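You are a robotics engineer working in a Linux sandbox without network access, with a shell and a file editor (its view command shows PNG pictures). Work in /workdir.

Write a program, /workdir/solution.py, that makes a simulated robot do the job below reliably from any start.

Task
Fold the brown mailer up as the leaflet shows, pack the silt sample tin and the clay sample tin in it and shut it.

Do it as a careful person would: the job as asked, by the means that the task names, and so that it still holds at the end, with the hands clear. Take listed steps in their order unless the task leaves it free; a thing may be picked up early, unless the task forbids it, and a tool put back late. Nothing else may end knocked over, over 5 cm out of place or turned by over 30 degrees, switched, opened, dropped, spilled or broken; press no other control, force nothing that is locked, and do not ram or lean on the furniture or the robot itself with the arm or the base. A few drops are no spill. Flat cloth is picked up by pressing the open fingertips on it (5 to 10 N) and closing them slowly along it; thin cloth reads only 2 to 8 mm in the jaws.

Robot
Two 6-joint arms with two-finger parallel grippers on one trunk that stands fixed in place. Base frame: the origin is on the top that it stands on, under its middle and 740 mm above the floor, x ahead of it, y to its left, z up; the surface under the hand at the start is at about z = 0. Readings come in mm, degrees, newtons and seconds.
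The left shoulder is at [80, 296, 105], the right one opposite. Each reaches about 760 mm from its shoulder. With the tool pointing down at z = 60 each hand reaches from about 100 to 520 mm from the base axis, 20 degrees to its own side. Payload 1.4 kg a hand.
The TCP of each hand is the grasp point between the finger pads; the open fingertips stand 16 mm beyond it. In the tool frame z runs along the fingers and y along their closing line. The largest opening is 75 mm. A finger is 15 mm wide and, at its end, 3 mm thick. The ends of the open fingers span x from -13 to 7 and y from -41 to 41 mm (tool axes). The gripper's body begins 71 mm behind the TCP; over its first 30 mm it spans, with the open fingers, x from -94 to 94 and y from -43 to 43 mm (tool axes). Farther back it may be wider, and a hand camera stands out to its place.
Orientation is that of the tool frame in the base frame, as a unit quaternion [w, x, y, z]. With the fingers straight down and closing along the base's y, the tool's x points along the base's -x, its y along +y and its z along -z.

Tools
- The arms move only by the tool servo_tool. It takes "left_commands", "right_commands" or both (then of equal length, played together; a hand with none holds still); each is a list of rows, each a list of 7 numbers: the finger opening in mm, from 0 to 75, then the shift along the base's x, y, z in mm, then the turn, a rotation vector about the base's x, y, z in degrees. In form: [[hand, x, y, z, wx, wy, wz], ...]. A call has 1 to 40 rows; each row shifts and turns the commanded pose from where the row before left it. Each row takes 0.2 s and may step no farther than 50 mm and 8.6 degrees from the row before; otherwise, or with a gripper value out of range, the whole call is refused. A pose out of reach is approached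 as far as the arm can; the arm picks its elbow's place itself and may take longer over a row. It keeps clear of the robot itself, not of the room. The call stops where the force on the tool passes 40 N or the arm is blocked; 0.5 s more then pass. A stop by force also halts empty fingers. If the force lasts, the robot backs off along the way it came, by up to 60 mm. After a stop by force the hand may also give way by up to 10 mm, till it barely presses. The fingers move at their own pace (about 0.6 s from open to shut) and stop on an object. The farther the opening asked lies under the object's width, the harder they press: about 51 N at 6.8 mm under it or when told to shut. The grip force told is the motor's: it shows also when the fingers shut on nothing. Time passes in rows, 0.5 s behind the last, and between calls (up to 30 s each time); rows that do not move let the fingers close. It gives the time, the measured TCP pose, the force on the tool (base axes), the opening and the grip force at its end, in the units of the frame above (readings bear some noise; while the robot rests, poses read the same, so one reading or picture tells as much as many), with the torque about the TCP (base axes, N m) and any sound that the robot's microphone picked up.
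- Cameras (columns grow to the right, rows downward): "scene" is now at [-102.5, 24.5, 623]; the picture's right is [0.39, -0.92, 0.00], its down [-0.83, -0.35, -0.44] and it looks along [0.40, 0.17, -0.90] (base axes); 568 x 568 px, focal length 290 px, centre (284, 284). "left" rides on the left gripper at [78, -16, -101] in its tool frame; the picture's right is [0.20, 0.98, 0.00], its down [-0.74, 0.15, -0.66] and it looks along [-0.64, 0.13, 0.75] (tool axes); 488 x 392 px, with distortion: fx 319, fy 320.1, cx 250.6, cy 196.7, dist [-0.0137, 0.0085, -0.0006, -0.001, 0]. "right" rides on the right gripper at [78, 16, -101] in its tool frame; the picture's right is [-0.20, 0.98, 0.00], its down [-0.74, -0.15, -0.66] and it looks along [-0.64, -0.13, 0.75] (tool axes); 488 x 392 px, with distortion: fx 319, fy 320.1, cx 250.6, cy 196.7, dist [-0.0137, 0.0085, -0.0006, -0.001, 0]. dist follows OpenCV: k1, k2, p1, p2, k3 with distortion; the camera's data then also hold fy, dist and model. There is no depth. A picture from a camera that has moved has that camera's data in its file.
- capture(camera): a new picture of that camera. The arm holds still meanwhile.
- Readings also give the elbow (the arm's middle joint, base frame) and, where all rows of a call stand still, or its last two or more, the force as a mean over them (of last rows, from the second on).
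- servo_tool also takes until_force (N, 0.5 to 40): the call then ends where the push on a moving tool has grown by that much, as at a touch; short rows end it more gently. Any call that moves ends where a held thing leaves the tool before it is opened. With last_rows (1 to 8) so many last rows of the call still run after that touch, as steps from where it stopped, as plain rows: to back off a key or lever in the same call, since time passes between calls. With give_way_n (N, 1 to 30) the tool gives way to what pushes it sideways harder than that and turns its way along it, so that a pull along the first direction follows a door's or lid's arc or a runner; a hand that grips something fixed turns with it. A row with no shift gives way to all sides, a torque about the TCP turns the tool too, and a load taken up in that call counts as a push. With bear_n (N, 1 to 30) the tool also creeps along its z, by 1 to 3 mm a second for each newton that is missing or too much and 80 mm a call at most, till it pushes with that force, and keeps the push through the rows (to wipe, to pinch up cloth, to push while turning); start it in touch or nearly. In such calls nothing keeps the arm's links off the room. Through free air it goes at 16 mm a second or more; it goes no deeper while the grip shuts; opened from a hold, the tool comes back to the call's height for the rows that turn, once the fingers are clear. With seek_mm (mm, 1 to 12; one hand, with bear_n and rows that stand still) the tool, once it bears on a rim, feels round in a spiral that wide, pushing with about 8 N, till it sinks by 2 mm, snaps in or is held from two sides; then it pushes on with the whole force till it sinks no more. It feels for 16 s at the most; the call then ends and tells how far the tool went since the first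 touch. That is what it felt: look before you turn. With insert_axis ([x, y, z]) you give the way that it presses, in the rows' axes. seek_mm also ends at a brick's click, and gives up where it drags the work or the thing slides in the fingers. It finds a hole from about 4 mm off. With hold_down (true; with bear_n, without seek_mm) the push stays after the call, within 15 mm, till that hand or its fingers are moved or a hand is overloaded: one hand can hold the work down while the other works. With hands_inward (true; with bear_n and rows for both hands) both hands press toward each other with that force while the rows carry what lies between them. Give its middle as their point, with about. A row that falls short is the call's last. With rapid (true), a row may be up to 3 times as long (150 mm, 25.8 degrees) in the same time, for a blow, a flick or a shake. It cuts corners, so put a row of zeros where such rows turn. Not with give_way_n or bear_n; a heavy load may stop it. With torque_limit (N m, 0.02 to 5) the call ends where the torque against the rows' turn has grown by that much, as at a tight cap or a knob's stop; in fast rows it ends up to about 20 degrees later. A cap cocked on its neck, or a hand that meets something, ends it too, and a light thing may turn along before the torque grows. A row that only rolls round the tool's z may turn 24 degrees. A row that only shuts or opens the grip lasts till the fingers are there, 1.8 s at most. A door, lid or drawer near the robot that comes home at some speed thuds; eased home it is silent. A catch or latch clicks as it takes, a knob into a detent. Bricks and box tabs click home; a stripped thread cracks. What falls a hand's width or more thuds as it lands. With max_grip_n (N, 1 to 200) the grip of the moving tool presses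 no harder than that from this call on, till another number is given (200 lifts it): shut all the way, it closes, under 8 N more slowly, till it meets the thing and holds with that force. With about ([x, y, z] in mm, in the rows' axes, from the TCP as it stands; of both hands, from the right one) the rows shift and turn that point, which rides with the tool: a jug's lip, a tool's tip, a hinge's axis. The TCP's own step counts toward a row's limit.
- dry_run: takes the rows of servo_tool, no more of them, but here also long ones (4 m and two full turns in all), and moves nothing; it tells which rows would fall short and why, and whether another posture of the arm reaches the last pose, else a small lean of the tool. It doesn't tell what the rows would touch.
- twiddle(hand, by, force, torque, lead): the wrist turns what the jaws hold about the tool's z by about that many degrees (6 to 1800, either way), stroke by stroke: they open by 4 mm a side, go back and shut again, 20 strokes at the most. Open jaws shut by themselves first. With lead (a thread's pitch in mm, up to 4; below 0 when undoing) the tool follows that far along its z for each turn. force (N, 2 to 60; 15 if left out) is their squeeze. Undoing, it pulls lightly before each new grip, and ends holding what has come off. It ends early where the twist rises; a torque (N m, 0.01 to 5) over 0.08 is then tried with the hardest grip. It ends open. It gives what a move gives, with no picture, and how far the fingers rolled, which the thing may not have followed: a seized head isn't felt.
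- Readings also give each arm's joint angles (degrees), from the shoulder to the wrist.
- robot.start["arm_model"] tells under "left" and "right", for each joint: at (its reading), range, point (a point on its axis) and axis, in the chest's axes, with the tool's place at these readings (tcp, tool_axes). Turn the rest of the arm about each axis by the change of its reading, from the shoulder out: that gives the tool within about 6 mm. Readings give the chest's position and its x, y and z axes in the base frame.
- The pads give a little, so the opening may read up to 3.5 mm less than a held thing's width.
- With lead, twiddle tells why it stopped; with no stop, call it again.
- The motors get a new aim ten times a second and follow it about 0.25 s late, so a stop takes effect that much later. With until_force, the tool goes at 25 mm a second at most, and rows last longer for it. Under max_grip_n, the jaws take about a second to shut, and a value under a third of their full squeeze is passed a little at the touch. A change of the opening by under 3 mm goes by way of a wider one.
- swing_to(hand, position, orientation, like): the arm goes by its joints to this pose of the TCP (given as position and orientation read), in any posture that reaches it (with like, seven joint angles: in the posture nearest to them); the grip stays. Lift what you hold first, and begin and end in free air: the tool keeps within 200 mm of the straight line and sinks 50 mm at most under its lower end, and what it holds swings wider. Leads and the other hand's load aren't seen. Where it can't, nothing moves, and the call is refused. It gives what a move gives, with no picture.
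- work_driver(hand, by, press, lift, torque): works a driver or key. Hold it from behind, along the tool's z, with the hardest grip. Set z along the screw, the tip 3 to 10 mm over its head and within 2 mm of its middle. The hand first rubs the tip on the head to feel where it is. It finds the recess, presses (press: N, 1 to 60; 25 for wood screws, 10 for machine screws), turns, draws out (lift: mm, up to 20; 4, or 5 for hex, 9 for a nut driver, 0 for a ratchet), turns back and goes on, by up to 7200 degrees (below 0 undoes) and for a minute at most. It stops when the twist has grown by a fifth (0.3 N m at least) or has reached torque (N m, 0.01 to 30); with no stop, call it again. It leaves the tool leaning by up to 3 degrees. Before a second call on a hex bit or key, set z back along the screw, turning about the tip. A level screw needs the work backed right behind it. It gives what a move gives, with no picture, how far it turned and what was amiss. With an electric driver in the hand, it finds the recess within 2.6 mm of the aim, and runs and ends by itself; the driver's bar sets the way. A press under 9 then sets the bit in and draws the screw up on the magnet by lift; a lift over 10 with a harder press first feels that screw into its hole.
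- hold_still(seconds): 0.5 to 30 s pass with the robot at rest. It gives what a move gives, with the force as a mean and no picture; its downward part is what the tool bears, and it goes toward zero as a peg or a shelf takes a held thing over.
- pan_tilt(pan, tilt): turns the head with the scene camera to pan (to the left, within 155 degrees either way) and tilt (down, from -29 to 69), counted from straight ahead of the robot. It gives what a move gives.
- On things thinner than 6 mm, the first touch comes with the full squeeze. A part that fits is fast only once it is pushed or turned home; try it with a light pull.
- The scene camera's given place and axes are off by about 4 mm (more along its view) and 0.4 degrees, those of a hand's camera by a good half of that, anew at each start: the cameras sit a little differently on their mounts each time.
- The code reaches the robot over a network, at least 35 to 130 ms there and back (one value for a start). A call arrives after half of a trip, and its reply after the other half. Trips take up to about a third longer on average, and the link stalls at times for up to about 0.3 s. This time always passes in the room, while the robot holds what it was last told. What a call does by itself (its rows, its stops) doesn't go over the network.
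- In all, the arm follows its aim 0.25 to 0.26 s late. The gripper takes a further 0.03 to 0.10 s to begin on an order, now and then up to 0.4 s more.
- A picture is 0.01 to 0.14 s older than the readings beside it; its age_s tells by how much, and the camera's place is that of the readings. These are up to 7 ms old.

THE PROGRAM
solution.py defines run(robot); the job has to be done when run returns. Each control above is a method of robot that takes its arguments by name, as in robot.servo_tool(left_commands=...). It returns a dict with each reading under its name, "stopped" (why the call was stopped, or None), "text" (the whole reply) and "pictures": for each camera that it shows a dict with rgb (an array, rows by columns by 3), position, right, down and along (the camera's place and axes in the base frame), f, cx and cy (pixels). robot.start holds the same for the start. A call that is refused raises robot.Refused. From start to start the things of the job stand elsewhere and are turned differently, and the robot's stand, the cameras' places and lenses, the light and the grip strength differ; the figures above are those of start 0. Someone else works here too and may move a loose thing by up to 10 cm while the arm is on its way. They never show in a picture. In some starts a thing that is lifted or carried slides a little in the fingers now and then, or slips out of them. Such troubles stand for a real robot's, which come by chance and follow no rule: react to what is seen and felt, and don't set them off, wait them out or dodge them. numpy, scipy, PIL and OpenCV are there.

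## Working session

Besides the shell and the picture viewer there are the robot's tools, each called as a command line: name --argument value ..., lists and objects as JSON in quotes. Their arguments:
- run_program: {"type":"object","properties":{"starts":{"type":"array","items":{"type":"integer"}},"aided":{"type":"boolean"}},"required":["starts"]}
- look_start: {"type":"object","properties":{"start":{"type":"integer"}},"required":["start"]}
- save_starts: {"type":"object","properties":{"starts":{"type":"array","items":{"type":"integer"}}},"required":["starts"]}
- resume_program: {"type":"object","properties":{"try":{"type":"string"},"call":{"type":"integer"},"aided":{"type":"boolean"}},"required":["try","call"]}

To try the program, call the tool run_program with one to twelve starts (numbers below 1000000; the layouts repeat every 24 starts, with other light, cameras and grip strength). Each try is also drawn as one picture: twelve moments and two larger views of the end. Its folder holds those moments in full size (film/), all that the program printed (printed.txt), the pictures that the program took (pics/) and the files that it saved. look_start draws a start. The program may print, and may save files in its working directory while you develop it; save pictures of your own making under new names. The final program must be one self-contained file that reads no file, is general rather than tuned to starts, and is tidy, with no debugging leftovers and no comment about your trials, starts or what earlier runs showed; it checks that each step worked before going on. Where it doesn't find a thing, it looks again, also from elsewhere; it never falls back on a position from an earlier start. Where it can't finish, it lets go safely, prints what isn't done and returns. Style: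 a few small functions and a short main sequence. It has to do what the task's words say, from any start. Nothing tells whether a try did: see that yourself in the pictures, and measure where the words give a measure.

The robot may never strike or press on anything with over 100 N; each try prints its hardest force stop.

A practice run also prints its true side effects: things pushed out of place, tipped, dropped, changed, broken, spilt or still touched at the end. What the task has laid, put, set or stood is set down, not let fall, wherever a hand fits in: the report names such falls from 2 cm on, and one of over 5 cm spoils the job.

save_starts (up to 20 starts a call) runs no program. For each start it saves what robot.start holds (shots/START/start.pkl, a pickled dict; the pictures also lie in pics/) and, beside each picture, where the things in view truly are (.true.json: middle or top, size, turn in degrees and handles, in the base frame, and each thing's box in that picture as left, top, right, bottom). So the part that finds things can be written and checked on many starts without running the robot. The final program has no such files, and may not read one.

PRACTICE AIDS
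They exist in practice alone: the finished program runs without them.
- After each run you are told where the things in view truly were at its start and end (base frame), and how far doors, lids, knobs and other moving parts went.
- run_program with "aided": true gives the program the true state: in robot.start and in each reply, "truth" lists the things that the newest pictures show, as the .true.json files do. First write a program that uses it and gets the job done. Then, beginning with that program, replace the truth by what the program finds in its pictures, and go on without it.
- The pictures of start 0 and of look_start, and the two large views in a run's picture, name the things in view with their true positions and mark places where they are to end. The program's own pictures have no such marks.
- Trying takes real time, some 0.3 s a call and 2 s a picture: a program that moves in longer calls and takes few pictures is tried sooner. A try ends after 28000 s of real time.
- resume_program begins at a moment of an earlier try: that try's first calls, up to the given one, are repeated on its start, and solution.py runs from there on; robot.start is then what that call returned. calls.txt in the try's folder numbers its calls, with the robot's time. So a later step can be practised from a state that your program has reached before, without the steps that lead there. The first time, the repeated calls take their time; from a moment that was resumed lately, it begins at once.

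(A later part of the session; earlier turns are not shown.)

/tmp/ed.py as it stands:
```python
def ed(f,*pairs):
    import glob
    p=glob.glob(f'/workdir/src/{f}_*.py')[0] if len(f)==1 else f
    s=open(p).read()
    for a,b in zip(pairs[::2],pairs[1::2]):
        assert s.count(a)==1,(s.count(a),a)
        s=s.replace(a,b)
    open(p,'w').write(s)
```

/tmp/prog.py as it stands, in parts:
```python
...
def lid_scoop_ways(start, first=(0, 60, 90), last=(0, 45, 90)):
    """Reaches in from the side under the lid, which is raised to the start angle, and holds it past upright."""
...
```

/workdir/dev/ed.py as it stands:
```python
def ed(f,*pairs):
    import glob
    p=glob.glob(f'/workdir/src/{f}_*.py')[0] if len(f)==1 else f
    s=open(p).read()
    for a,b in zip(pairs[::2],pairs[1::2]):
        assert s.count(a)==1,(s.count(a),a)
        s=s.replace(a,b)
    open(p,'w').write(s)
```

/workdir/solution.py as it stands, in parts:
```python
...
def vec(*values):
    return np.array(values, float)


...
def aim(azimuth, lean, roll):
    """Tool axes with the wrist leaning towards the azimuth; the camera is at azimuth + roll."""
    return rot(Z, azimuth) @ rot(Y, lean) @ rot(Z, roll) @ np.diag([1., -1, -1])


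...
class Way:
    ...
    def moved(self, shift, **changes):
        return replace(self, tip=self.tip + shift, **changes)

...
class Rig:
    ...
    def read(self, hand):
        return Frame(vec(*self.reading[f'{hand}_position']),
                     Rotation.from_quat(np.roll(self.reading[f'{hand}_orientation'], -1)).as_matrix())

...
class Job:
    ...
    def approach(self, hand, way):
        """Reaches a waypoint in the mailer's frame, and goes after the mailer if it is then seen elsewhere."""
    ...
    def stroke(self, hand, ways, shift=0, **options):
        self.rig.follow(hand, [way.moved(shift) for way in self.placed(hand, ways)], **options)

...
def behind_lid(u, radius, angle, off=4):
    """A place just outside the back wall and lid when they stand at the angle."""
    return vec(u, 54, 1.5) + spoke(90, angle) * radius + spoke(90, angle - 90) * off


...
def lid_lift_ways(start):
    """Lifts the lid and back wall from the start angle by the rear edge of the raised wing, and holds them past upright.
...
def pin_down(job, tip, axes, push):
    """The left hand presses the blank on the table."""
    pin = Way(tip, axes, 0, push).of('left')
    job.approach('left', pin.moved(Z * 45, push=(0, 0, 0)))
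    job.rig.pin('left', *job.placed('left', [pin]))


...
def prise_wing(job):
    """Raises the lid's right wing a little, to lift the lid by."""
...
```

```bash
cd /workdir; cat src/d_rig.py src/e_room.py
```

```text
# ---------------------------------------------------------------- the robot

@dataclass
class Way:
    """A waypoint: the place between the fingertips, the tool's axes, the opening, the force to push with,
    the length of the steps that lead there and the seconds to stay."""
    tip: np.ndarray
    axes: np.ndarray
    gap: float = 0
    push: tuple = (0, 0, 0)
    step: float = 6
    stay: float = 0

    def placed(self, frame):
        return replace(self, tip=frame.out(self.tip), axes=frame.R @ self.axes, push=frame.R @ self.push)

    def moved(self, shift, **changes):
        return replace(self, tip=self.tip + shift, **changes)

    def of(self, hand):
        """The right hand's waypoint, mirrored if it is for the left."""
        if hand == 'right':
            return self
        flip = np.diag([-1., 1, 1])
        return replace(self, tip=flip @ self.tip, axes=flip @ self.axes * [1, -1, 1], push=flip @ self.push)


def between(start, end, gap, step):
    """Rows (frame, opening) that lead straight from one frame to another."""
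    turn = to_rotvec(end.R @ start.R.T)
    count = max(1, int(np.ceil(max(norm(end.p - start.p) / step, norm(turn) / 7))))
    return [(Frame(start.p + (end.p - start.p) * k, from_rotvec(turn * k) @ start.R), gap)
            for k in np.arange(1, count + 1) / count]


def steps_from(last, rows):
    """Rows (frame, opening) as the shifts and turns that the robot takes."""
    frames = [last] + [frame for frame, _ in rows]
    return [np.r_[gap, b.p - a.p, to_rotvec(b.R @ a.R.T)].tolist() for a, (b, gap) in zip(frames, rows)]


def joint_rows(hand, postures, gap):
    """Rows that lead by the joints from the first of these postures through the others."""
    rows = []
    for start, end in zip(postures, postures[1:]):
        for count in range(1, 200):
            tool = tool_frame(hand, np.linspace(start, end, count + 1))
            turns = to_rotvec(tool.R[1:] @ tool.R[:-1].transpose(0, 2, 1))
            if norm(np.diff(tool.p, axis=0)).max() < 38 and norm(turns).max() < 8.2:
                break
        rows += rows[-1:] + [(Frame(p, R), gap) for p, R in zip(tool.p[1:], tool.R[1:])]
    return rows


class Rig:
    """The robot as it truly stands and moves. Postures are joint angles as they are commanded and read."""

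    def __init__(self, robot):
        self.robot, self.reading = robot, robot.start
        self.errors = {'left': ARM_ERROR_MEAN, 'right': ARM_ERROR_MEAN, 'scene': np.zeros(6)}
        self.sent = {hand: self.read(hand) for hand in SIDE}
        self.gap = dict.fromkeys(SIDE, 75.)
        self.lenses = {hand: Picture(robot.start['pictures'][hand]) for hand in SIDE}
        self.mounts = {hand: self.read(hand).inverse() @ self.lenses[hand].camera for hand in SIDE}
        self.astray = set(SIDE)  # hands whose command is known only from a reading
        self.touches = []  # hand, its reading and the true height of its fingertips
        self.clicks = 0

    def call(self, name, **arguments):
        reply = getattr(self.robot, name)(**arguments)
        if 'clock' in reply:
            self.reading = reply
        self.clicks += reply['text'].count('click')
        return reply

    def read(self, hand):
        return Frame(vec(*self.reading[f'{hand}_position']),
                     Rotation.from_quat(np.roll(self.reading[f'{hand}_orientation'], -1)).as_matrix())

    def opening(self, hand):
        return self.reading[f'{hand}_finger_gap']

    def q(self, hand):
        return posture(hand, self.sent[hand].p, self.sent[hand].R)

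    def here(self, hand):
        """The waypoint at which the hand truly is."""
        tool = true_tool(hand, self.read(hand), self.errors[hand])
        return Way(tool.out(TIP), tool.R, self.gap[hand])

    def centres(self, hand, q, gap):
        errors = self.errors[hand]
        return stand_error(hand, errors).out(ball_centres(hand, q + joint_errors(hand, q, errors), gap))

    def posture_for(self, hand, tip, axes):
        stand = stand_error(hand, self.errors[hand])
        q = true = posture(hand, stand.into(tip - axes @ TIP), stand.R.T @ axes)
        for _ in range(2):
            q = true - joint_errors(hand, q, self.errors[hand])
        return q

    def command(self, hand, way):
        """The frame to send, which lies beyond the waypoint by as much as the joints give under the push."""
        q = self.posture_for(hand, way.tip, way.axes)
        if spare(q) < -2:
            raise Trouble(f'the {hand} hand cannot reach there')
        points, R, axes = chain(hand, q)
        torques = np.cross(axes, points[6] + R[5] @ TIP - points[:6]) @ way.push / 1000
        return tool_frame(hand, q + np.degrees(torques / STIFFNESS))

    def force(self, hand):
        """What the fingertips push with."""
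        return -vec(*self.reading[f'{hand}_wrist_force'])

    def play(self, rows, **options):
        """Sends rows (frame, opening) by hand; a hand with fewer stays at its last. False if a touch ended them."""
        while any(rows.values()):
            count = min(40, max(map(len, rows.values())))
            meant = {hand: (rows.get(hand, []) + (rows.get(hand) or [(self.sent[hand], self.gap[hand])])[-1:] * count)
                     for hand in SIDE}
            commands = {f'{hand}_commands': steps_from(self.sent[hand], meant[hand][:count]) for hand in rows}
            for hand in rows:
                self.sent[hand], self.gap[hand] = meant[hand][count - 1]
            reply = self.call('servo_tool', **commands, **options)
            stop = reply['stopped']
            if not stop and 'as far as the arm can' not in reply['text']:
                rows = {hand: part[count:] for hand, part in rows.items() if part[count:]}
                continue
            for hand in SIDE if stop else rows:
                self.sent[hand] = self.read(hand)
                self.astray.add(hand)
            if stop and 'held thing' in stop:
                done = int(re.search(r'row (\d+)', stop)[1])
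                rows = {hand: between(self.sent[hand], *meant[hand][done - 1], 10) + rows.get(hand, [])[done:]
                        for hand in SIDE}
            elif stop and options:
                return False
            else:
                raise Trouble(stop or 'an arm fell short')
        return True

    def follow(self, hand, ways, **options):
        rows, last = [], self.sent[hand]
        for way in ways:
            frame = self.command(hand, way)
            rows += between(last, frame, way.gap, way.step)
            last = frame
            if way.stay < 2:
                rows += rows[-1:] * round(way.stay / .2)
            else:
                self.play({hand: rows})
                self.call('hold_still', seconds=way.stay)
                rows = []
        return self.play({hand: rows}, **options)

    def first_blocked(self, hand, rows):
        """The posture of the first row that the robot says it would not get to; None if it gets to all."""
        rows = rows[::-(len(rows) // 40 + 1)][::-1]
        text = self.call('dry_run', **{f'{hand}_commands': steps_from(self.sent[hand], rows)})['text']
        for row in re.findall(r'\(row (\d+)', text):
            frame, _ = rows[int(row) - 1]
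            return posture(hand, frame.p, frame.R)

    def realign(self, hand):
        """In free air: makes the command known again."""
        if hand in self.astray:
            frame = self.sent[hand]
            self.call('swing_to', hand=hand, position=frame.p.tolist(), like=self.reading[f'{hand}_joint angles'],
                      orientation=np.roll(Rotation.from_matrix(frame.R).as_quat(), 1).tolist())
            self.astray.remove(hand)

    def land(self, hand, way):
        """Feels for the surface at the waypoint and learns from its height. Gives the shift that takes the waypoint onto it."""
        way = replace(way, push=(0, 0, 0))
        above = way.moved(Z * 17, step=15)
        self.follow(hand, [above])
        drift = (above.tip - self.here(hand).tip) * [.7, .7, 0]
        along, idle = way.axes[:, 2], self.force(hand)
        for height in (11, 6, 1.5, -3, -6, -9, -12):
            self.follow(hand, [way.moved(drift + (Z if height > 0 else -along) * height, step=3)])
            push = (self.force(hand) - idle) @ along
            if push > (7 if height > 0 else 4):
                surface = way.tip[2] - .05 * push
                high = self.here(hand).tip[2] - surface
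                self.touches.append((hand, self.read(hand), surface))
                self.errors[hand] = self.errors[hand] - high / 2 * ARM_HEIGHT_ERROR
                return drift + Z * high / 2
            if height > 5:
                idle = self.force(hand)
        self.follow(hand, [way.moved(Z * 45, step=15)])
        raise NoWay('no surface is felt under the fingertips')

    def pin(self, hand, way):
        """Presses the fingertips on the card with the waypoint's force."""
        way = way.moved(self.land(hand, way))
        for _ in range(5):
            self.follow(hand, [way])
            missing = self.force(hand)[2] - way.push[2]
            if missing < 3:
                return
            way = replace(way, tip=np.r_[self.here(hand).tip[:2], way.tip[2] - missing / 4])

    def picture(self, camera, leaflet=None, data=None):
        """A picture with the camera's true frame, and the frame that was read."""
        picture = Picture(data or self.call('capture', camera=camera)['pictures'][camera])
        read = picture.camera
        picture.camera = true_camera(camera, read, camera in SIDE and self.read(camera), self.errors)
        arms = [np.c_[self.centres(hand, posture(hand, self.read(hand).p, self.read(hand).R), self.opening(hand)),
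                      BALL_RADIUS * 1.1 + 4] for hand in SIDE]
        picture.hide(np.concatenate([*arms, STAND]), leaflet)
        return picture, read


# ---------------------------------------------------------------- moving about

# Room to keep from the arm's own body, the other arm, the mailer, the table and walls, the leaflet and the tins.
ROOM_IN_TRANSIT = vec(24, 18, 15, 20, 25, 15)
ROOM_AT_WORK = vec(6, 8, 3, 5, 12, 8)
PARK, READY = vec(12, -15, 95, 72, 90, 0), vec(20, -28, 112, 70, 90, 0)
IS_FINGER = np.arange(len(BALL_LINK)) >= len(BALLS)
FAR = 999.


def ball_gaps(centres, others, radii):
    squares = (centres ** 2).sum(-1)[..., None] + (others ** 2).sum(-1)[..., None, :]
    return (np.sqrt(np.maximum(squares - 2 * centres @ np.swapaxes(others, -1, -2), 0)) - radii).min(-1)


def body_gaps(centres):
    inner = BALL_LINK <= 1
    own = np.where(BALL_LINK >= 3, ball_gaps(centres, centres[..., inner, :], BALL_RADIUS[inner]), FAR)
    return np.minimum(own, ball_gaps(centres, KEPT_CLEAR[:, :3], KEPT_CLEAR[:, 3]))


def cheapest_path(nodes, intrusion, tests):
    """From the first posture to the second; legs are tested as they come into question. Also its worst intrusion."""
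    lengths = (np.abs(nodes[:, None] - nodes) * [8, 8, 6, 4, 4, 3]).max(2)
    costs, tested = lengths + 60, np.full(lengths.shape, np.nan)
    while True:
        spent = np.isfinite(tested).sum() > tests
        before, path = dijkstra(costs + spent * 1e6 * np.isnan(tested), indices=0, return_predecessors=True)[1], [1]
        while path[0]:
            path.insert(0, before[path[0]])
        untested = [(a, b) for a, b in zip(path, path[1:]) if np.isnan(tested[a, b])]
        if not untested:
            return tested[path[:-1], path[1:]].max(), nodes[path]
        for a, b in untested:
            tested[a, b] = intrusion(np.linspace(nodes[a], nodes[b], int(lengths[a, b] / 16) + 3)).max()
            costs[a, b] += 150 * tested[a, b]


class Job:
    """What is known of the things on the table, and the motions that keep clear of them."""

    def __init__(self, robot):
        self.rig = Rig(robot)
        self.mailer = self.leaflet = self.table = None
        self.tins = []
        self.span = dict.fromkeys(SIDE, 505)  # how far out to each side there is surely no wall
        self.sightings, self.lies, self.barred = [], [], []
        self.clicks_before = {}
        self.random = np.random.default_rng(0)

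    def gaps(self, hand, q, opening, alone=False):
        """The centres of the arm's balls, and how far each ball is from each kind of obstacle.

        Alone, the other arm counts as parked and the mailer as flat."""
        other = OTHER[hand], PARK if alone else self.rig.q(OTHER[hand]), self.rig.gap[OTHER[hand]]
        read, true = ball_centres(hand, q, opening), self.rig.centres(hand, q, opening)
        gaps = np.full((*true.shape[:-1], 6), FAR)
        gaps[..., 0] = np.minimum(body_gaps(read), body_gaps(true) + 5)
        gaps[..., 1] = np.minimum(ball_gaps(read, ball_centres(*other), BALL_RADIUS),
                                  ball_gaps(true, self.rig.centres(*other), BALL_RADIUS) + 5)
        gaps[..., 3] = np.minimum(true[..., 2], self.span[hand] - SIDE[hand] * true[..., 1])
        if self.leaflet:
            gaps[..., 4] = leaflet_distance(self.leaflet, true)
        if self.tins:
            gaps[..., 5] = ball_gaps(true, np.array(self.tins) + Z * 8, TIN_RADIUS + 2)
        if self.mailer and not alone:
            gaps[..., 2] = self.mailer.distance(true)
        gaps[..., BALL_LINK == 0, :] = FAR
        return true, gaps - BALL_RADIUS[:, None]

    def ease(self, hand, tips, axes, opening=0, alone=False):
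        """How much room the arm has to spare at these places; the fingers may touch what they work on."""
        q = self.rig.posture_for(hand, tips, axes)
        ease = 3 * spare(q) - 6
        reached = ease > 0
        if reached.any():
            gaps = self.gaps(hand, q[reached], opening, alone)[1] - ROOM_AT_WORK
            gaps[:, IS_FINGER[:, None] & (np.arange(6) > 1) & (np.arange(6) != 4)] = FAR
            ease[reached] = np.minimum(ease[reached], gaps.min((1, 2)))
        return ease

    def best_of(self, options, alone=False):
        """Of options (hand, cost, equally many waypoints), the hand and waypoints with most room; None if none fits."""
        scored = []
        for hand in {option[0] for option in options}:
            own = [option for option in options if option[0] == hand]
            tips, axes = (np.array([[getattr(way, part) for way in ways] for *_, ways in own]) for part in ('tip', 'axes'))
            ease = self.ease(hand, tips, axes, own[0][2][0].gap, alone).min(1)
            scored += [(min(room, 25) - cost, hand, ways) for room, (_, cost, ways) in zip(ease, own) if room > 0]
        return max(scored, key=lambda s: s[0])[1:] if scored else None

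    def vias(self, hand, start, goal, count):
        """Postures through which the arm might get round things."""
        vias = []
        for q in (start, goal):
            tool = tool_frame(hand, q)
            vias += [posture(hand, tool.p + shift, tool.R) for shift in (Z * 45, Z * 100, tool.R[:, 2] * -60)]
            vias += [np.r_[READY[:4], q[4:]]]
        for along in (0, .5, 1):
            q = start + along * (goal - start)
            vias += [q + (READY - q) * [0, back, back, back, 0, 0] for back in (.3, .6, 1)]
        q = start + self.random.uniform(-.5, 1.5, (count, 1)).clip(0, 1) * (goal - start)
        far = self.random.random((count, 1)) ** 2
        q += (READY - q) * far * self.random.random((count, 6))
        vias = np.r_[vias, q + self.random.normal(size=(count, 6)) * [18, 12, 12, 20, 20, 30] * (.3 + far)]
        limit = np.maximum(np.abs(tool_frame(hand, np.array([start, goal])).p).max(0) + 20, (400, 400, 380))
        return vias[(spare(vias) > 4) & (np.abs(tool_frame(hand, vias).p) < limit).all(1)]

    def route(self, hand, goal, opening, blocked):
        """The postures of a short way to the goal that keeps clear of everything, and of the blocked postures."""
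        start = self.rig.q(hand)
        end_centres, end_gaps = self.gaps(hand, np.array([start, goal]), opening)

        def intrusion(q):
            centres, gaps = self.gaps(hand, q, opening)
            away = norm(centres[:, None] - end_centres)[..., None]
            wanted = np.minimum(ROOM_IN_TRANSIT, (end_gaps - 1.5 + .15 * away).min(1))
            return np.max([(wanted - gaps).max((1, 2)), 5 * (min(4, spare(start), spare(goal)) - spare(q)),
                           *(16 - np.abs(q - other).max(1) for other in blocked)], 0).clip(0)
        found = []
        for count in (50, 120, 250):
            vias = self.vias(hand, start, goal, count)
            found.append(cheapest_path(np.r_[[start, goal], vias[intrusion(vias) < 3]], intrusion, 3 * count))
            if found[-1][0] < 3:
                break
        worst, path = min(found, key=lambda f: f[0])
        return path if worst < 12 else None

    def travel(self, hand, goal, gap=None):
        gap = self.rig.gap[hand] if gap is None else gap
        blocked = []
        while spare(goal) > -2 and len(blocked) < 4:
            path = self.route(hand, goal, max(gap, self.rig.opening(hand)), blocked)
            if path is None:
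                break
            rows = joint_rows(hand, path, gap)
            blocked.append(self.rig.first_blocked(hand, rows))
            if blocked[-1] is None:
                return self.rig.play({hand: rows})
        raise NoWay(f'no free way is found for the {hand} arm')

    def reach(self, hand, way):
        self.travel(hand, self.rig.posture_for(hand, way.tip, way.axes), way.gap)

    def park(self, *hands):
        for hand in hands:
            places = np.array([PARK, READY, READY + [-15, -12, 10, 0, 0, 0]])
            room = np.minimum(self.gaps(hand, places, 75)[1].min((1, 2)), 40)
            goal = places[room.argmax()]
            if np.abs(goal - self.rig.q(hand)).max() > 1:
                self.travel(hand, goal)
            self.rig.realign(hand)

    def picture(self, camera):
        return self.rig.picture(camera, self.leaflet)[0]

    def look(self, **angles):
        """Finds where the mailer is now, and which of the given angles each named panel is at."""
        picture = self.picture('scene')

        def fitted(mailer):
            for name, tried in angles.items():
                mailer = search_angle(picture, mailer, name, tried)
            free = {'x': 10, 'y': 10, 'yaw': 5, **({'back': 4} if mailer['back'] > 10 else {})}
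            return fit_outline(picture, mailer, free, (6, 4, 3, 2))
        mailer, _, share = fitted(self.mailer)
        if share < .7:
            other, _, other_share = fitted(search_pose(picture, self.mailer, 150, range(-40, 41, 5)))
            if other_share > share + .15 and agreement(picture, other)[0] > agreement(picture, mailer)[0]:
                mailer, share = other, other_share
        if share < .5:
            raise Trouble('the mailer is not made out')
        self.mailer = mailer if 'back' in angles else mailer.but({'back': self.mailer['back']})
        return share

    def placed(self, hand, ways):
        """The right hand's waypoints in the mailer's frame, made this hand's in the base frame."""
        return [way.of(hand).placed(self.mailer.frame) for way in ways]

    def approach(self, hand, way):
        """Reaches a waypoint in the mailer's frame, and goes after the mailer if it is then seen elsewhere."""
        for _ in range(4):
            aimed, = self.placed(hand, [way])
            self.reach(hand, aimed)
            self.look()
            if norm(self.placed(hand, [way])[0].tip - aimed.tip) < 6:
                return
        raise Trouble('the mailer is not seen to stay in one place')

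    def stroke(self, hand, ways, shift=0, **options):
        self.rig.follow(hand, [way.moved(shift) for way in self.placed(hand, ways)], **options)

    def lift(self, hand, height=45):
        here = self.rig.here(hand)
        self.rig.follow(hand, [here.moved(Z * 5, step=15), here.moved(Z * height, step=25)])

    def let_go(self, hand, gap=40):
        here = self.rig.here(hand)
        self.rig.follow(hand, [replace(here, step=15), replace(here, gap=gap, stay=.4),
                               here.moved(Z * 40 - here.axes[:, 2] * 30, gap=gap, step=15)])
```

```bash
cd /workdir; cat dev/s13.py dev/s14.py dev/scan.py; cat dev/build.py dev/tail.py
```

```text
from scan import *
from scipy.optimize import differential_evolution
j=job_at(); p2=pinw((-48,12,3),aim(230,23,-35))
def card(ways,T):
    o=[]
    for w,t in zip(ways,T):
        m=Mailer({'back':t,'right wing':35}); f=FINGER_BALLS[:,:3]; loc=np.r_[BALLS[BALLS[:,0]==6,1:4],f,f*[1,-1,1]]*[1,-1,1]; r=BALL_RADIUS[BALL_LINK==6]; c=w.tip+(loc-TIP)@w.axes.T
        d=m.distance(c)-r; n=len(d)-16; o.append([d[:n].min(),min(d[n+4:n+8].min(),d[n+12:].min())])
    return np.array(o)
def rep(x,v=False):
    w=lid_scoop_ways(10,x[:3],x[3:]); c=card(w,[10,10,10,*np.linspace(10,97,7),75,45,45])
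    m=np.min([marg(j,np.add((95,5,-94),d),'right',w,p2[0]) for d in ((10,-16,-6),(10,16,6),(-10,-16,6),(-10,-16,-6),(-10,16,6))],0)
    if v: print(np.round(x),m,c.min(0),c[:,1])
    return -min(m[0]-12,m[1]-20,2*(m[2]-6),m[3]-10,2*(m[4]-6),(c[:,0].min()-8),2*(c[2:,1].min()+4),(x[1]-52))
import sys
lo=int(sys.argv[1])
r=differential_evolution(rep,[(-30,40),(45,70),(lo,lo+180),(-30,40),(25,60),(lo,lo+180)],popsize=7,maxiter=28,seed=1,polish=False); print(r.fun); rep(r.x,True)
from scan import *
j=job_at(); p2=pinw((-48,12,3),aim(230,23,-35))
def card(w,t):
    m=Mailer({'back':t,'right wing':40}); f=FINGER_BALLS[:,:3]; loc=np.r_[BALLS[BALLS[:,0]==6,1:4],f,f*[1,-1,1]]*[1,-1,1]; r=BALL_RADIUS[BALL_LINK==6]; c=w.tip+(loc-TIP)@w.axes.T
    d=m.distance(c)-r; n=len(d)-16; return np.array([d[:n].min(),min(d[n+4:n+8].min(),d[n+12:].min())])
D=((10,-16,-6),(10,16,6),(-10,-16,6),(-10,-16,-6),(-10,16,6))
for name,ks,T in (('start',[0,1,2,3],[12,12,12,12]),('end',[9,10],[97,75])):
  res=[]
  for az in range(-30,61,15):
    for lean in (35,45,55,62):
        for roll in range(-180,180,30):
            w=lid_scoop_ways(12,(az,lean,roll),(az,lean,roll)); w=[w[k] for k in ks]
            m=marg(j,(95,5,-94),'right',w,p2[0])
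            if m[0]<10 or m[4]<8 or m[2]<3: continue
            m=np.min([marg(j,np.add((95,5,-94),d),'right',w,p2[0]) for d in D],0); c=np.min([card(a,t) for a,t in zip(w,T)],0)
            res.append((round(min(m[0]-8,m[1]-15,2*(m[2]-5),m[3]-10,2*(m[4]-5),c[0]-8,2*(c[1]+3))),az,lean,roll,m,c))
  print(name)
  for lean in (35,45,55,62):
    for r in sorted([r for r in res if r[2]==lean],key=lambda r:-r[0])[:4]: print(*r)
import build,itertools; P=build.load(); from prog import *
np.set_printoptions(precision=0,suppress=True,linewidth=200)
def job_at(leafx=395):
    j=object.__new__(Job); r=j.rig=object.__new__(Rig); r.errors={h:np.zeros(21) for h in SIDE}; r.gap={h:0 for h in SIDE}; r.sent={h:tool_frame(h,PARK) for h in SIDE}
    j.tins=[]; j.span=dict.fromkeys(SIDE,505); j.mailer=None; j.leaflet=Frame(vec(leafx,0,0),rot(Z,-90)) if leafx else None; j.random=np.random.default_rng(0); return j
def dense(ways,n=2):
    o=[ways[0]]
    for a,b in zip(ways,ways[1:]): o+=[Way(f.p,f.R,b.gap) for f,_ in between(Frame(a.tip,a.axes),Frame(b.tip,b.axes),0,40)]
    return o
def marg(j,pose,hand,ways,other=None):
    """self, other, table, leaf, joint"""
    j.mailer=Mailer(dict(zip(('x','y','yaw'),pose))); o=OTHER[hand]; j.rig.sent[o]=tool_frame(o,PARK)
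    if other is not None: w=other.placed(j.mailer.frame); j.rig.sent[o]=tool_frame(o,j.rig.posture_for(o,w.tip,w.axes))
    W=[w.placed(j.mailer.frame) for w in ways]; q=j.rig.posture_for(hand,np.array([w.tip for w in W]),np.array([w.axes for w in W])); j.mailer=None
    g=j.gaps(hand,q,max(w.gap for w in ways))[1]; g[:,IS_FINGER,3]=99; g=g.min((0,1)); return np.r_[g[[0,1,3,4]],spare(q).min()]
def box(c,d): return [np.add(c,np.multiply(d,k)) for k in itertools.product((-1,1),repeat=3)]
def worst(j,poses,*a): return np.min([marg(j,p,*a) for p in poses],0)
def pinw(tip,axes): return [Way(vec(*tip),axes),Way(vec(*tip)+Z*45,axes)]
if __name__=='__main__':
    j=job_at()
    pr=prise_ways(vec(77,168,0),0,43,-90,10,.35,50); pr+=[pr[0].moved(Z*45)]; ll=lid_lift_ways(); ll+=[ll[0].moved(Z*45)]
    for c in ((95,0,-90),(105,0,-90),(105,10,-84),(110,0,-90),(110,10,-84)):
        B=box(c,(10,15,5)); p1=pinw((-10,165,3),aim(-150,25,-90)); p2=pinw((-20,-5,3),aim(210,15,-45))
        print(c,'pin1',worst(j,B,'left',p1),'prise',worst(j,B,'right',pr,p1[0]),'pin2',worst(j,B,'left',p2),'lift',worst(j,B,'right',ll,p2[0]))
import glob,sys,types
def source(upto='z'): return ''.join(open(f).read() for f in sorted(glob.glob('/workdir/src/?_*.py')) if f.split('/')[-1][0]<=upto)
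def load(upto='z'):
    import os; open(f'/tmp/prog{os.getpid()}.tmp','w').write(source(upto)); os.replace(f'/tmp/prog{os.getpid()}.tmp','/tmp/prog.py'); sys.path.insert(0,'/tmp'); import prog; return prog
def dev(opt='{}',extra=''):
    head="import os\nfor _v in ('OMP_NUM_THREADS','OPENBLAS_NUM_THREADS'): os.environ[_v]='1'\n"
    return head+source()+'\n'+extra+f'\n_OPT = {opt}\n'+open('/workdir/dev/tail.py').read()
if __name__=='__main__':
    # build.py final | build.py "dict(stop=5)" [extra file]
    a=sys.argv[1] if len(sys.argv)>1 else '{}'
    open('/workdir/solution.py','w').write(source() if a=='final' else dev(a,open(sys.argv[2]).read() if len(sys.argv)>2 else ''))


# ================================================================ development only
import pickle as _pk, time as _time, traceback as _tb, os as _os, sys as _sys
np.set_printoptions(precision=1, suppress=True, linewidth=220)
_NAMES = {'front wall': 'front', 'back wall': 'back', 'lid': 'lid', 'tuck flap': 'flap'}
for _h in SIDE:
    _NAMES.update({f'{_h} front ear': f'{_h} front ear', f'{_h} back ear': f'{_h} back ear', f'{_h} lid wing': f'{_h} wing',
                   f'{_h} outer wall': f'{_h} wall', f'{_h} wall top': f'{_h} rim', f'{_h} inner wall': f'{_h} lining'})
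_SHORT = {n: (n[0] + ''.join(w[:1] if i < len(n.split()) - 2 else w[:2] for i, w in enumerate(n.split()[1:])) if ' ' in n else n) for n in _NAMES.values()}


class _D:
    n = 0; log = []; truth = {}; job = None; lines = []; states = {}; pics = 0


def _say(*a):
    _D.lines.append(' '.join(str(x) for x in (_D.n, *a)))


def _angles():
    t = _D.truth
    o = [f"{_SHORT[v]}={t[k]['now']:.0f}" for k, v in _NAMES.items() if k in t and abs(t[k]['now']) > 1.5]
    m = t.get('brown mailer')
    return ' '.join(o) + (f" @{m['centre'][0]:.0f},{m['centre'][1]:.0f},{m['yaw']:.0f}" + (f" tilt{m['tilt']}" if m['tilt'] > 1 else '') if m else '')


def _where():
    return '<'.join(f.name for f in _tb.extract_stack()[::-1] if f.name[0] not in '_<' and f.name not in ('call', 'play', 'follow', 'run'))[:70]


def _note(name, r):
    t = r.get('truth', [])
    for x in t.get('things', []) if isinstance(t, dict) else t:
        _D.truth[x['name'].replace('brown mailer ', '')] = x
    j = _D.job
    _D.log.append(dict(n=_D.n, name=name, where=_where(), known=dict(_D.truth), stopped=r.get('stopped'),
                       cams={c: {a: b for a, b in p.items() if a != 'rgb'} for c, p in r.get('pictures', {}).items()},
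                       state={k: v for k, v in j.rig.reading.items() if k[:4] in ('left', 'righ', 'cloc')},
                       sent={h: (f.p, f.R) for h, f in j.rig.sent.items()}, errors=dict(j.rig.errors),
                       mailer=j.mailer and dict(j.mailer.state), leaflet=j.leaflet and (j.leaflet.p, j.leaflet.R), tins=list(j.tins)))
    odd = [l[:170] for l in r.get('text', '').split('\n') if l and name in ('servo_tool', 'swing_to', 'hold_still') and not l.startswith(('left_', 'right_', 'clock', 'chest', 'head', 'left joints allow', 'right joints allow', 'stops so far'))]
    if odd: _say('   !', _where(), odd)


_call = Rig.call
def _dcall(self, name, **kw):
    r = _call(self, name, **kw); _D.n += 1; _note(name, r); return r
Rig.call = _dcall


def _wrap(owner, name, after):
    f = getattr(owner, name) if isinstance(owner, type) else owner[name]
    def _g(*a, **k):
        r = f(*a, **k); after(r, *a, **k); return r
    setattr(owner, name, _g) if isinstance(owner, type) else owner.__setitem__(name, _g)


def _loc(h):
    j = _D.job; f = j.mailer.frame
    return f"{h[0]} {f.into(j.rig.here(h).tip)} F{j.rig.force(h) @ f.R} g{j.rig.opening(h)}"


def _looked(share, job, **k):
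    m, t = job.mailer, _D.truth.get('brown mailer')
    e = f"err {vec(m['x'] - t['centre'][0], m['y'] - t['centre'][1], wrap(m['yaw'] - t['yaw']))}" if t else f"{vec(m['x'], m['y'], m['yaw'])}"
    _say('  look', f'{share:.2f}', e, f"back {m['back']:.0f}" if m['back'] else '', {n: m[n] for n in k if n != 'back'} or '', _where()[:40])
_wrap(Job, 'look', _looked)
_wrap(Job, 'stroke', lambda r, job, h, *a, **k: _say(' stroke', _where()[:30], _loc(h), _angles()))
_wrap(Rig, 'land', lambda r, rig, h, w: _say('  land', h[0], r))
_wrap(Rig, 'first_blocked', lambda r, rig, h, rows: r is None or _say('  blocked', h, r, 'goal', posture(h, rows[-1][0].p, rows[-1][0].R), _where()[:50]))
_wrap(Job, 'route', lambda r, job, h, goal, *a: r is not None or _say('  no route', h, job.rig.q(h), 'goal', goal, _where()[:50]))
_wrap(Rig, 'pin', lambda r, rig, h, w: _say('  pin', _loc(h)))
_wrap(globals(), 'push_blank', lambda r, job, p: _say(' push', r, p, PUSH_PATH[p, 0, :2], f'len {norm(PUSH_PATH[p, -1] - PUSH_PATH[p, 1]):.0f} turn {PUSH_TURN[p, -1]:.0f}', _angles()))
_wrap(globals(), 'find_tins', lambda r, pic: _say('  tins', *r, 'true', [_D.truth.get(c + ' sample tin', {}).get('centre') for c in ('silt', 'clay')], _where()[:30]))
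_wrap(globals(), 'pick_up', lambda r, job, h, w: _say(' pick_up', h, w[-1].tip, r, job.rig.opening(h)))
_wrap(globals(), 'calibrate', lambda r, s, l, t: _say(' calibrate', len(s), 'touch', [(h[0], round(true_tool(h, f, r[0][h]).out(TIP)[2] - z)) for h, f, z in t], *[(h, r[0][h]) for h in r[0]]))
if _OPT.get('trace'):
    _follow = Rig.follow
    def _dfollow(self, hand, ways, **k):
        if len(ways) < 4 or k or not _OPT['trace'](_D.job, _where()): return _follow(self, hand, ways, **k)
        for w in ways:
            _follow(self, hand, [w]); _OPT.get('snap') and self.call('capture', camera=_OPT['snap']); _say('    way', _D.job.mailer.frame.into(w.tip), _loc(hand), _angles())
        return True
    Rig.follow = _dfollow


def _dump(job):
    r = job.rig
    return dict(n=_D.n, truth=dict(_D.truth), errors=r.errors, sent={h: (f.p, f.R) for h, f in r.sent.items()}, gap=dict(r.gap), astray=set(r.astray),
                lenses={h: (p.K, p.clear.shape) for h, p in r.lenses.items()}, mounts={h: (f.p, f.R) for h, f in r.mounts.items()},
                mailer=job.mailer and dict(job.mailer.state), leaflet=job.leaflet and (job.leaflet.p, job.leaflet.R), table=None if job.table is None else job.table.astype(np.int16),
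                tins=list(job.tins), span=dict(job.span), reading={k: v for k, v in r.reading.items() if k[:4] in ('left', 'righ', 'cloc')},
                sightings=[(s.camera, s.picture.K, (s.camera_read.p, s.camera_read.R), s.tool_read and (s.tool_read.p, s.tool_read.R), vars(s.edges), s.lie) for s in job.sightings],
                lies=[dict(m.state) for m in job.lies], touches=[(h, f.p, f.R, z) for h, f, z in r.touches], more={k: v for k, v in vars(job).items() if isinstance(v, (int, float, tuple))})


def _lens(K, shape=(392, 488)):
    p = object.__new__(Picture); p.K = K; p.clear = np.ones(shape, np.float32); return p


def _restore(robot, d):
    job = object.__new__(Job); r = job.rig = object.__new__(Rig)
    r.robot, r.reading, r.errors, r.gap, r.astray, r.clicks = robot, d['reading'], d['errors'], d['gap'], d['astray'], 0
    r.sent = {h: Frame(*f) for h, f in d['sent'].items()}; r.mounts = {h: Frame(*f) for h, f in d['mounts'].items()}
    r.lenses = {h: _lens(*v) for h, v in d['lenses'].items()}
    job.mailer = d['mailer'] and Mailer(d['mailer']); job.leaflet = d['leaflet'] and Frame(*d['leaflet']); job.table, job.tins = d['table'], list(d['tins'].values() if isinstance(d['tins'], dict) else d['tins'])
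    job.sightings = [Sighting(c, _lens(K), Frame(*a), b and Frame(*b), Edges(**e), l) for c, K, a, b, e, l in d['sightings']]
    r.touches = [(h, Frame(p, R), z) for h, p, R, z in d.get('touches', [])]; job.barred = []; job.clicks_before = {}; job.span = d.get('span', dict.fromkeys(SIDE, 505))
    job.lies = [Mailer(m) for m in d['lies']]; job.random = np.random.default_rng(1); vars(job).update(d['more'])
    _D.n, _D.truth = d['n'], d['truth']
    return job


def run(robot):
    first = 0
    if _OPT.get('resume'):
        import glob as _glob
        found = [(abs(d['reading']['clock'] - robot.start['clock']) / 100 + sum(norm(np.subtract(d['reading'][h + '_position'], robot.start[h + '_position'])) for h in SIDE), k, f, d)
                 for name in _OPT['resume'].split() for f in _glob.glob(f'/workdir/runs/{name}*/states.pkl') for k, d in _pk.load(open(f, 'rb')).items()]
        off, first, f, d = min(found, key=lambda f: f[0]); print('resumed', f.split('/')[-2], first, round(off, 2)); job = _restore(robot, d)
    else:
        job = Job(robot)
    _D.job = job; _note('start', robot.start); steps = _OPT.get('steps', lambda s: s)(list(STEPS))
    try:
        for number, (name, step, *arguments) in list(enumerate(steps))[first:_OPT.get('stop')]:
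            _D.states[number] = _dump(job); t0 = _time.process_time()
            _say(f'== {number} {name}')
            def _logged(*a):
                try: step(*a)
                except (Trouble, robot.Refused) as e:
                    where = [f'{f.name}:{f.lineno}' for f in _tb.extract_tb(e.__traceback__)][1:]
                    _say('TROUBLE', repr(e), where, _angles()); print('trouble', number, _D.n, repr(e)[:120], [w for w in where if w[0] != '_'][:3], _angles()); raise
            persist(job, _logged, *arguments, **({'tries': _OPT['tries']} if 'tries' in _OPT else {}))
            _say(f"== done {number} clock {job.rig.reading['clock']:.0f} cpu {_time.process_time() - t0:.0f}", _angles())
        _D.states[number + 1] = _dump(job); print('ALL OK', job.rig.reading['clock'], _angles())
    except Exception as e:
        where = [f'{f.name}:{f.lineno}' for f in _tb.extract_tb(e.__traceback__)][1:]
        _say('FAILED', repr(e), where); print('FAILED', number, repr(e)[:200], where, _angles())
        if not _OPT.get('mock'): job.rig.call('capture', camera='scene')
    finally:
        open('trace.txt', 'w').write('\n'.join(_D.lines) + '\n'); _pk.dump(_D.log, open('log.pkl', 'wb')); _pk.dump(_D.states, open('states.pkl', 'wb'))
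```

```bash
cd /workdir/dev; (timeout 280 python3 s13.py -180 > /tmp/s13a.txt 2>&1 &) ; timeout 280 python3 s13.py -90; sleep 5; cat /tmp/s13a.txt; grep -n "def aim" -A6 ../src/a_geometry.py
```

```text
11.75723033092034
[ -9.  49. -85.  28.  37. -78.] [11. 43. 24. 40. 16.] [ -2. -10.] [ 55.  46.  -9. -10.  -8. -10.  -9.  -5.   1.  10.  -3. -10.  51.]
10.783014065574747
[ -12.   51.  -79.   35.   58. -130.] [ 3. 44. 23. 45. 13.] [ 0. -9.] [56. 47. -8. -9. -9. -9. -1.  8. 17. 24. 13. -1. 59.]
71:def aim(azimuth, lean, roll):
72-    """Tool axes with the wrist leaning towards the azimuth; the camera is at azimuth + roll."""
73-    return rot(Z, azimuth) @ rot(Y, lean) @ rot(Z, roll) @ np.diag([1., -1, -1])
74-
75-
76-@dataclass
77-class Frame:
```

```bash
cd /workdir/dev; python3 - <<'E'
from ed import ed
ed('g','''def lid_scoop_ways(start, first=(0, 60, 90), last=(0, 45, 90)):''','''def lid_scoop_ways(start):''',
'''zip(first, last)))
        tip = behind_lid(u, 116''','''((-9, 30), (49, 58), (-85, -110))))
        tip = behind_lid(u, 116''')
ed('h','''    shift = 0 if job.mailer['back'] or job.mailer['right wing'] > 12 else prise_wing(job)
    pin_down(job, vec(-48, 12, 3), aim(230, 23, -35), (2, 2.5, -19))
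    ways = lid_lift_ways(job.mailer['back'])
    job.approach('right', ways[0].moved(Z * 45))
    job.stroke('right', [ways[0].moved(Z * 10, step=15), *ways], shift)
''','''    shift = 0 if job.mailer['back'] or job.mailer['right wing'] > 12 else prise_wing(job)
    pin_down(job, vec(-48, 12, 3), aim(230, 23, -35), (2, 2.5, -19))
    ways = lid_scoop_ways(job.mailer['back']) if job.mailer['back'] else lid_lift_ways()
    job.approach('right', ways[0])
    job.stroke('right', ways[1:], shift)
''')
E
python3 build.py "dict(tries=3,stop=6,resume='083_start48',snap='right',trace=lambda job,where:where.startswith('stroke<lift_lid') and job.mailer['back'])"; python3 -c "import ast;ast.parse(open('/workdir/solution.py').read())"; ls ../runs | tail -5
```

```text
083_start63
083_start64
083_start65
084_start48
085_start48
```

resume_program --try "083_start48" --call 207 --aided true

```text
start 48: the program ran to its end; ended at 408 s after 88 calls; force stops 0; side effects: none; picture: runs/086_start48/film.png
truly, at the start (base frame, mm): brown mailer middle [136.0, 154.0, 2.0], turned -89.0 degrees; silt sample tin middle [117.0, 486.0, 12.0], turned 150.0 degrees; brown mailer inside top [140.0, 154.0, 3.0], turned -89.0 degrees; clay sample tin middle [338.0, -176.0, 12.0], turned 123.0 degrees; brown mailer tuck flap middle [374.0, 158.0, 2.0], turned to -0.0 degrees (shut 90.0, open 0.0); brown mailer left lid wing middle [297.0, 253.0, 2.0], turned to 0.0 degrees (shut 90.0, open 0.0); brown mailer lid middle [298.0, 156.0, 2.0], turned to -0.0 degrees (shut 90.0, open 0.0); mailer leaflet middle [517.0, 105.0, 133.0], turned -81.0 degrees; brown mailer left back ear middle [215.0, 263.0, 2.0], turned to 0.0 degrees (shut 90.0, open 0.0); brown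 mailer back wall middle [218.0, 155.0, 2.0], turned to -0.0 degrees (shut 90.0, open 0.0); brown mailer right lid wing middle [300.0, 59.0, 2.0], turned to 0.0 degrees (shut 90.0, open 0.0); brown mailer right back ear middle [218.0, 46.0, 2.0], turned to 0.0 degrees (shut 90.0, open 0.0); brown mailer left outer wall middle [134.0, 270.0, 2.0], turned to -0.0 degrees (shut 90.0, open 0.0); brown mailer right outer wall middle [138.0, 38.0, 2.0], turned to -0.0 degrees (shut 90.0, open 0.0); brown mailer right wall top middle [139.0, 7.0, 2.0], turned to 0.0 degrees (shut 90.0, open 0.0); brown mailer left front ear middle [54.0, 261.0, 2.0], turned to -0.0 degrees (shut 90.0, open 0.0)
truly, at the end (base frame, mm): brown mailer middle [105.0, 3.0, 2.0], turned -97.0 degrees; silt sample tin middle [117.0, 486.0, 12.0], turned 150.0 degrees; brown mailer inside top [109.0, 3.0, 3.0], turned -97.0 degrees; clay sample tin middle [218.0, -399.0, 12.0], turned 123.0 degrees; brown mailer back wall middle [177.0, -6.0, 23.0], turned to 49.3 degrees (shut 90.0, open 0.0); brown mailer left outer wall middle [119.0, 118.0, 2.0], turned to 0.0 degrees (shut 90.0, open 0.0); brown mailer left wall top middle [123.0, 149.0, 2.0], turned to -0.0 degrees (shut 90.0, open 0.0); brown mailer front wall middle [25.0, 13.0, 2.0], turned to 0.1 degrees (shut 90.0, open 0.0); brown mailer left front ear middle [39.0, 121.0, 2.0], turned to 0.0 degrees (shut 90.0, open 0.0); brown mailer left lid wing middle [240.0, 84.0, 84.0], turned to 0.3 degrees (shut 90.0, open 0.0); brown mailer lid middle [228.0, -12.0, 84.0], turned to 1.0 degrees (shut 90.0, open 0.0); brown mailer left inner wall middle [127.0, 179.0, 2.0], turned to -0.0 degrees (shut 90.0, open 0.0); brown mailer right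 back ear middle [162.0, -113.0, 21.0], turned to 0.1 degrees (shut 90.0, open 0.0); brown mailer right outer wall middle [91.0, -112.0, 2.0], turned to 0.1 degrees (shut 90.0, open 0.0); brown mailer right lid wing middle [210.0, -105.0, 90.0], turned to 27.5 degrees (shut 90.0, open 0.0); brown mailer tuck flap middle [276.0, -18.0, 142.0], turned to 0.1 degrees (shut 90.0, open 0.0)
truly, parts that move: brown mailer tuck flap turns from 90 (shut) to 0 (open) degrees: -0 at the start, -0.1 to 0.1 on the way, 0.1 at the end; brown mailer left lid wing turns from 90 (shut) to 0 (open) degrees: 0 at the start, 0 to 0.3 on the way, 0.3 at the end; brown mailer lid turns from 90 (shut) to 0 (open) degrees: -0 at the start, -1 to 12.8 on the way, 1 at the end; brown mailer left back ear turns from 90 (shut) to 0 (open) degrees: 0 at the start, 0 to 0.2 on the way, 0.1 at the end; brown mailer back wall turns from 90 (shut) to 0 (open) degrees: -0 at the start, -0.1 to 92.5 on the way, 49.3 at the end; brown mailer right lid wing turns from 90 (shut) to 0 (open) degrees: 0 at the start, 0 to 57.6 on the way, 27.5 at the end; brown mailer right back ear turns from 90 (shut) to 0 (open) degrees: 0 at the start, 0 to 0.1 on the way, 0.1 at the end; brown mailer left outer wall turns from 90 (shut) to 0 (open) degrees: -0 at the start, -0 to -0 on the way, 0 at the end
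resumed 083_start48 5 0.91
trouble 5 249 Trouble('the back panel does not stay folded') ['lift_lid:1665', 'check:1616'] back=15 rwi=25 @104,3,-97
ALL OK 408.3 back=49 rwi=28 @105,3,-97
```

```bash
cd /workdir/dev; cat mock2.py | head -80; ls ../shots | tr '\n' ' '
```

```text
"""mock: a perfect robot; look() and calibration do nothing; the first picture is the start's"""
import sys,os,pickle,json,time; sys.path.insert(0,'/workdir/dev'); os.environ['OMP_NUM_THREADS']=os.environ['OPENBLAS_NUM_THREADS']='1'
import build
def make(st,opt='{}',extra=''):
    G={'__name__':'sol'}; import types; M=types.ModuleType('sol'); sys.modules['sol']=M; G=M.__dict__
    src=build.dev(opt,extra); open('/tmp/sol.py','w').write(src); exec(compile(src,'/tmp/sol.py','exec'),G); G['_OPT']['mock']=1; np=G['np']; S=M
    start=pickle.load(open(f'/workdir/shots/{st}/start.pkl','rb')); T={t['name']:t for t in json.load(open(f'/workdir/shots/{st}/pics/000_scene.true.json'))['things']}
    TT={t['name']:t for c in ('left','right','scene') for t in json.load(open(f'/workdir/shots/{st}/pics/000_{c}.true.json'))['things']}
    class Mock:
        class Refused(Exception): pass
        def __init__(s):
            s.start=start; s.t=0; s.g={h:75 for h in S.SIDE}; s.pics=0; s.worst={}
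            s.f={h:S.Frame(S.vec(*start[h+'_position']),S.Rotation.from_quat(np.roll(start[h+'_orientation'],-1)).as_matrix()) for h in S.SIDE}
        def reply(s):
            r=dict(text='',stopped=None,clock=s.t)
            for h,f in s.f.items():
                r[h+'_position']=f.p; r[h+'_orientation']=np.roll(S.Rotation.from_matrix(f.R).as_quat(),1); r[h+'_joint angles']=[0]*7; r[h+'_wrist_force']=[0,0,0]
                r[h+'_finger_gap']=s.g[h] if s.g[h]>0 else 45 if s.held.get(h) else 2.3
            return r
        held={}; tins=[]
        def grab(s,h,g):
            p=S.true_tool(h,s.f[h],S._D.job.rig.errors[h]).out(S.TIP)
            if g==0 and s.g[h]>50:
                n=len(s.tins); s.tins=[t for t in s.tins if S.norm(t-p)>15]; s.held[h]=len(s.tins)<n
            if g>50 and s.held.get(h): s.held[h]=False; s.tins.append(p*[1,1,0])
        def servo_tool(s,**kw):
            rows={h:kw[h+'_commands'] for h in S.SIDE if h+'_commands' in kw}; job=S._D.job
            for h,v in rows.items():
                Q=[]
                for r in np.array(v):
                    assert S.norm(r[1:4])<=50 and S.norm(r[4:])<=8.6 and 0<=r[0]<=75,r; f=s.f[h]; s.f[h]=f=S.Frame(f.p+r[1:4],S.from_rotvec(r[4:])@f.R); s.grab(h,r[0]); s.g[h]=r[0]; Q.append(S.posture(h,f.p,f.R))
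                Q=np.array(Q); g=job.gaps(h,Q,s.g[h])[1]; w=S._where()
                if 'travel' not in w: g[:,S.IS_FINGER,2:4]=99; g[:,:,2]=99; g[:,S.IS_FINGER,5]=99
                m=np.r_[g.min((0,1)),S.spare(Q).min()]; bad={k:round(x) for k,x,l in zip(('self','other','card','table','leaf','tin','joint'),m,(3,6,3,3,10,3,3)) if x<l}
                c=S.ball_centres(h,Q,s.g[h]); wy=(np.abs(c[...,1])+S.BALL_RADIUS).max()
                if wy>495: bad['wide']=round(wy)
                if bad: S._say('  MOCK',h,w[:50],bad)
            s.t+=.6+.2*len(v); return s.reply()
        def hold_still(s,seconds): s.t+=seconds; return s.reply()
        def capture(s,camera): return dict(text='',pictures={camera:start['pictures'][camera]})
        def __getattr__(s,n): return lambda **kw:s.reply()
    mock=Mock()
    def look(job,**k): mock.pics+=1; return 1
    S.Job.look=look
    def survey(job):
        first=job.rig.picture('scene',data=start['pictures']['scene'])[0]; job.leaflet=S.find_leaflet(first)
        t=T['brown mailer']; job.mailer=S.Mailer(dict(x=t['centre'][0],y=t['centre'][1],yaw=t['yaw'])); job.table=S.table_map(first,job.mailer)
        job.tins=[S.vec(*t['centre'][:2],0) for t in (TT['silt sample tin'],TT['clay sample tin'])]; mock.tins=list(job.tins); S.note_tins(job,None)
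        job.park(*S.SIDE)
    def learn(job):
        for h in S.SIDE:
            for q in S.spread_views(job,h,7):
                try: job.travel(h,q); mock.pics+=1
                except S.NoWay: S._say('MOCK view skipped')
            job.park(h)
    S.STEPS=tuple((n,{'survey':survey,'learn_errors':learn}.get(f.__name__,f),*a) for n,f,*a in S.STEPS)
    S.find_tins=lambda p:list(mock.tins); S.Job.picture=lambda j,c:None
    S.Rig.land=lambda r,h,w:(r.follow(h,[w]),np.zeros(3))[1]; S.Rig.pin=lambda r,h,w:r.follow(h,[w])
    S.Rig.clicks=property(lambda r:S._D.n*2,lambda r,v:None)
    return S,mock
if __name__=='__main__':
    os.makedirs(f'/tmp/w{os.getpid()}',exist_ok=True); os.chdir(f'/tmp/w{os.getpid()}')
    for st in sys.argv[2:]:
        S,mock=make(int(st),sys.argv[1]); t0=time.time(); print('#',st,end=' '); S.run(mock); print('   pics',mock.pics,'cpu',round(time.time()-t0),'pushes',sum(' push ' in l for l in S._D.lines))
        os.rename('trace.txt',f'/tmp/trace{st}.txt')
0 1 10 11 12 13 14 15 16 17 18 19 2 20 21 22 23 3 4 5 6 7 8 9 
```

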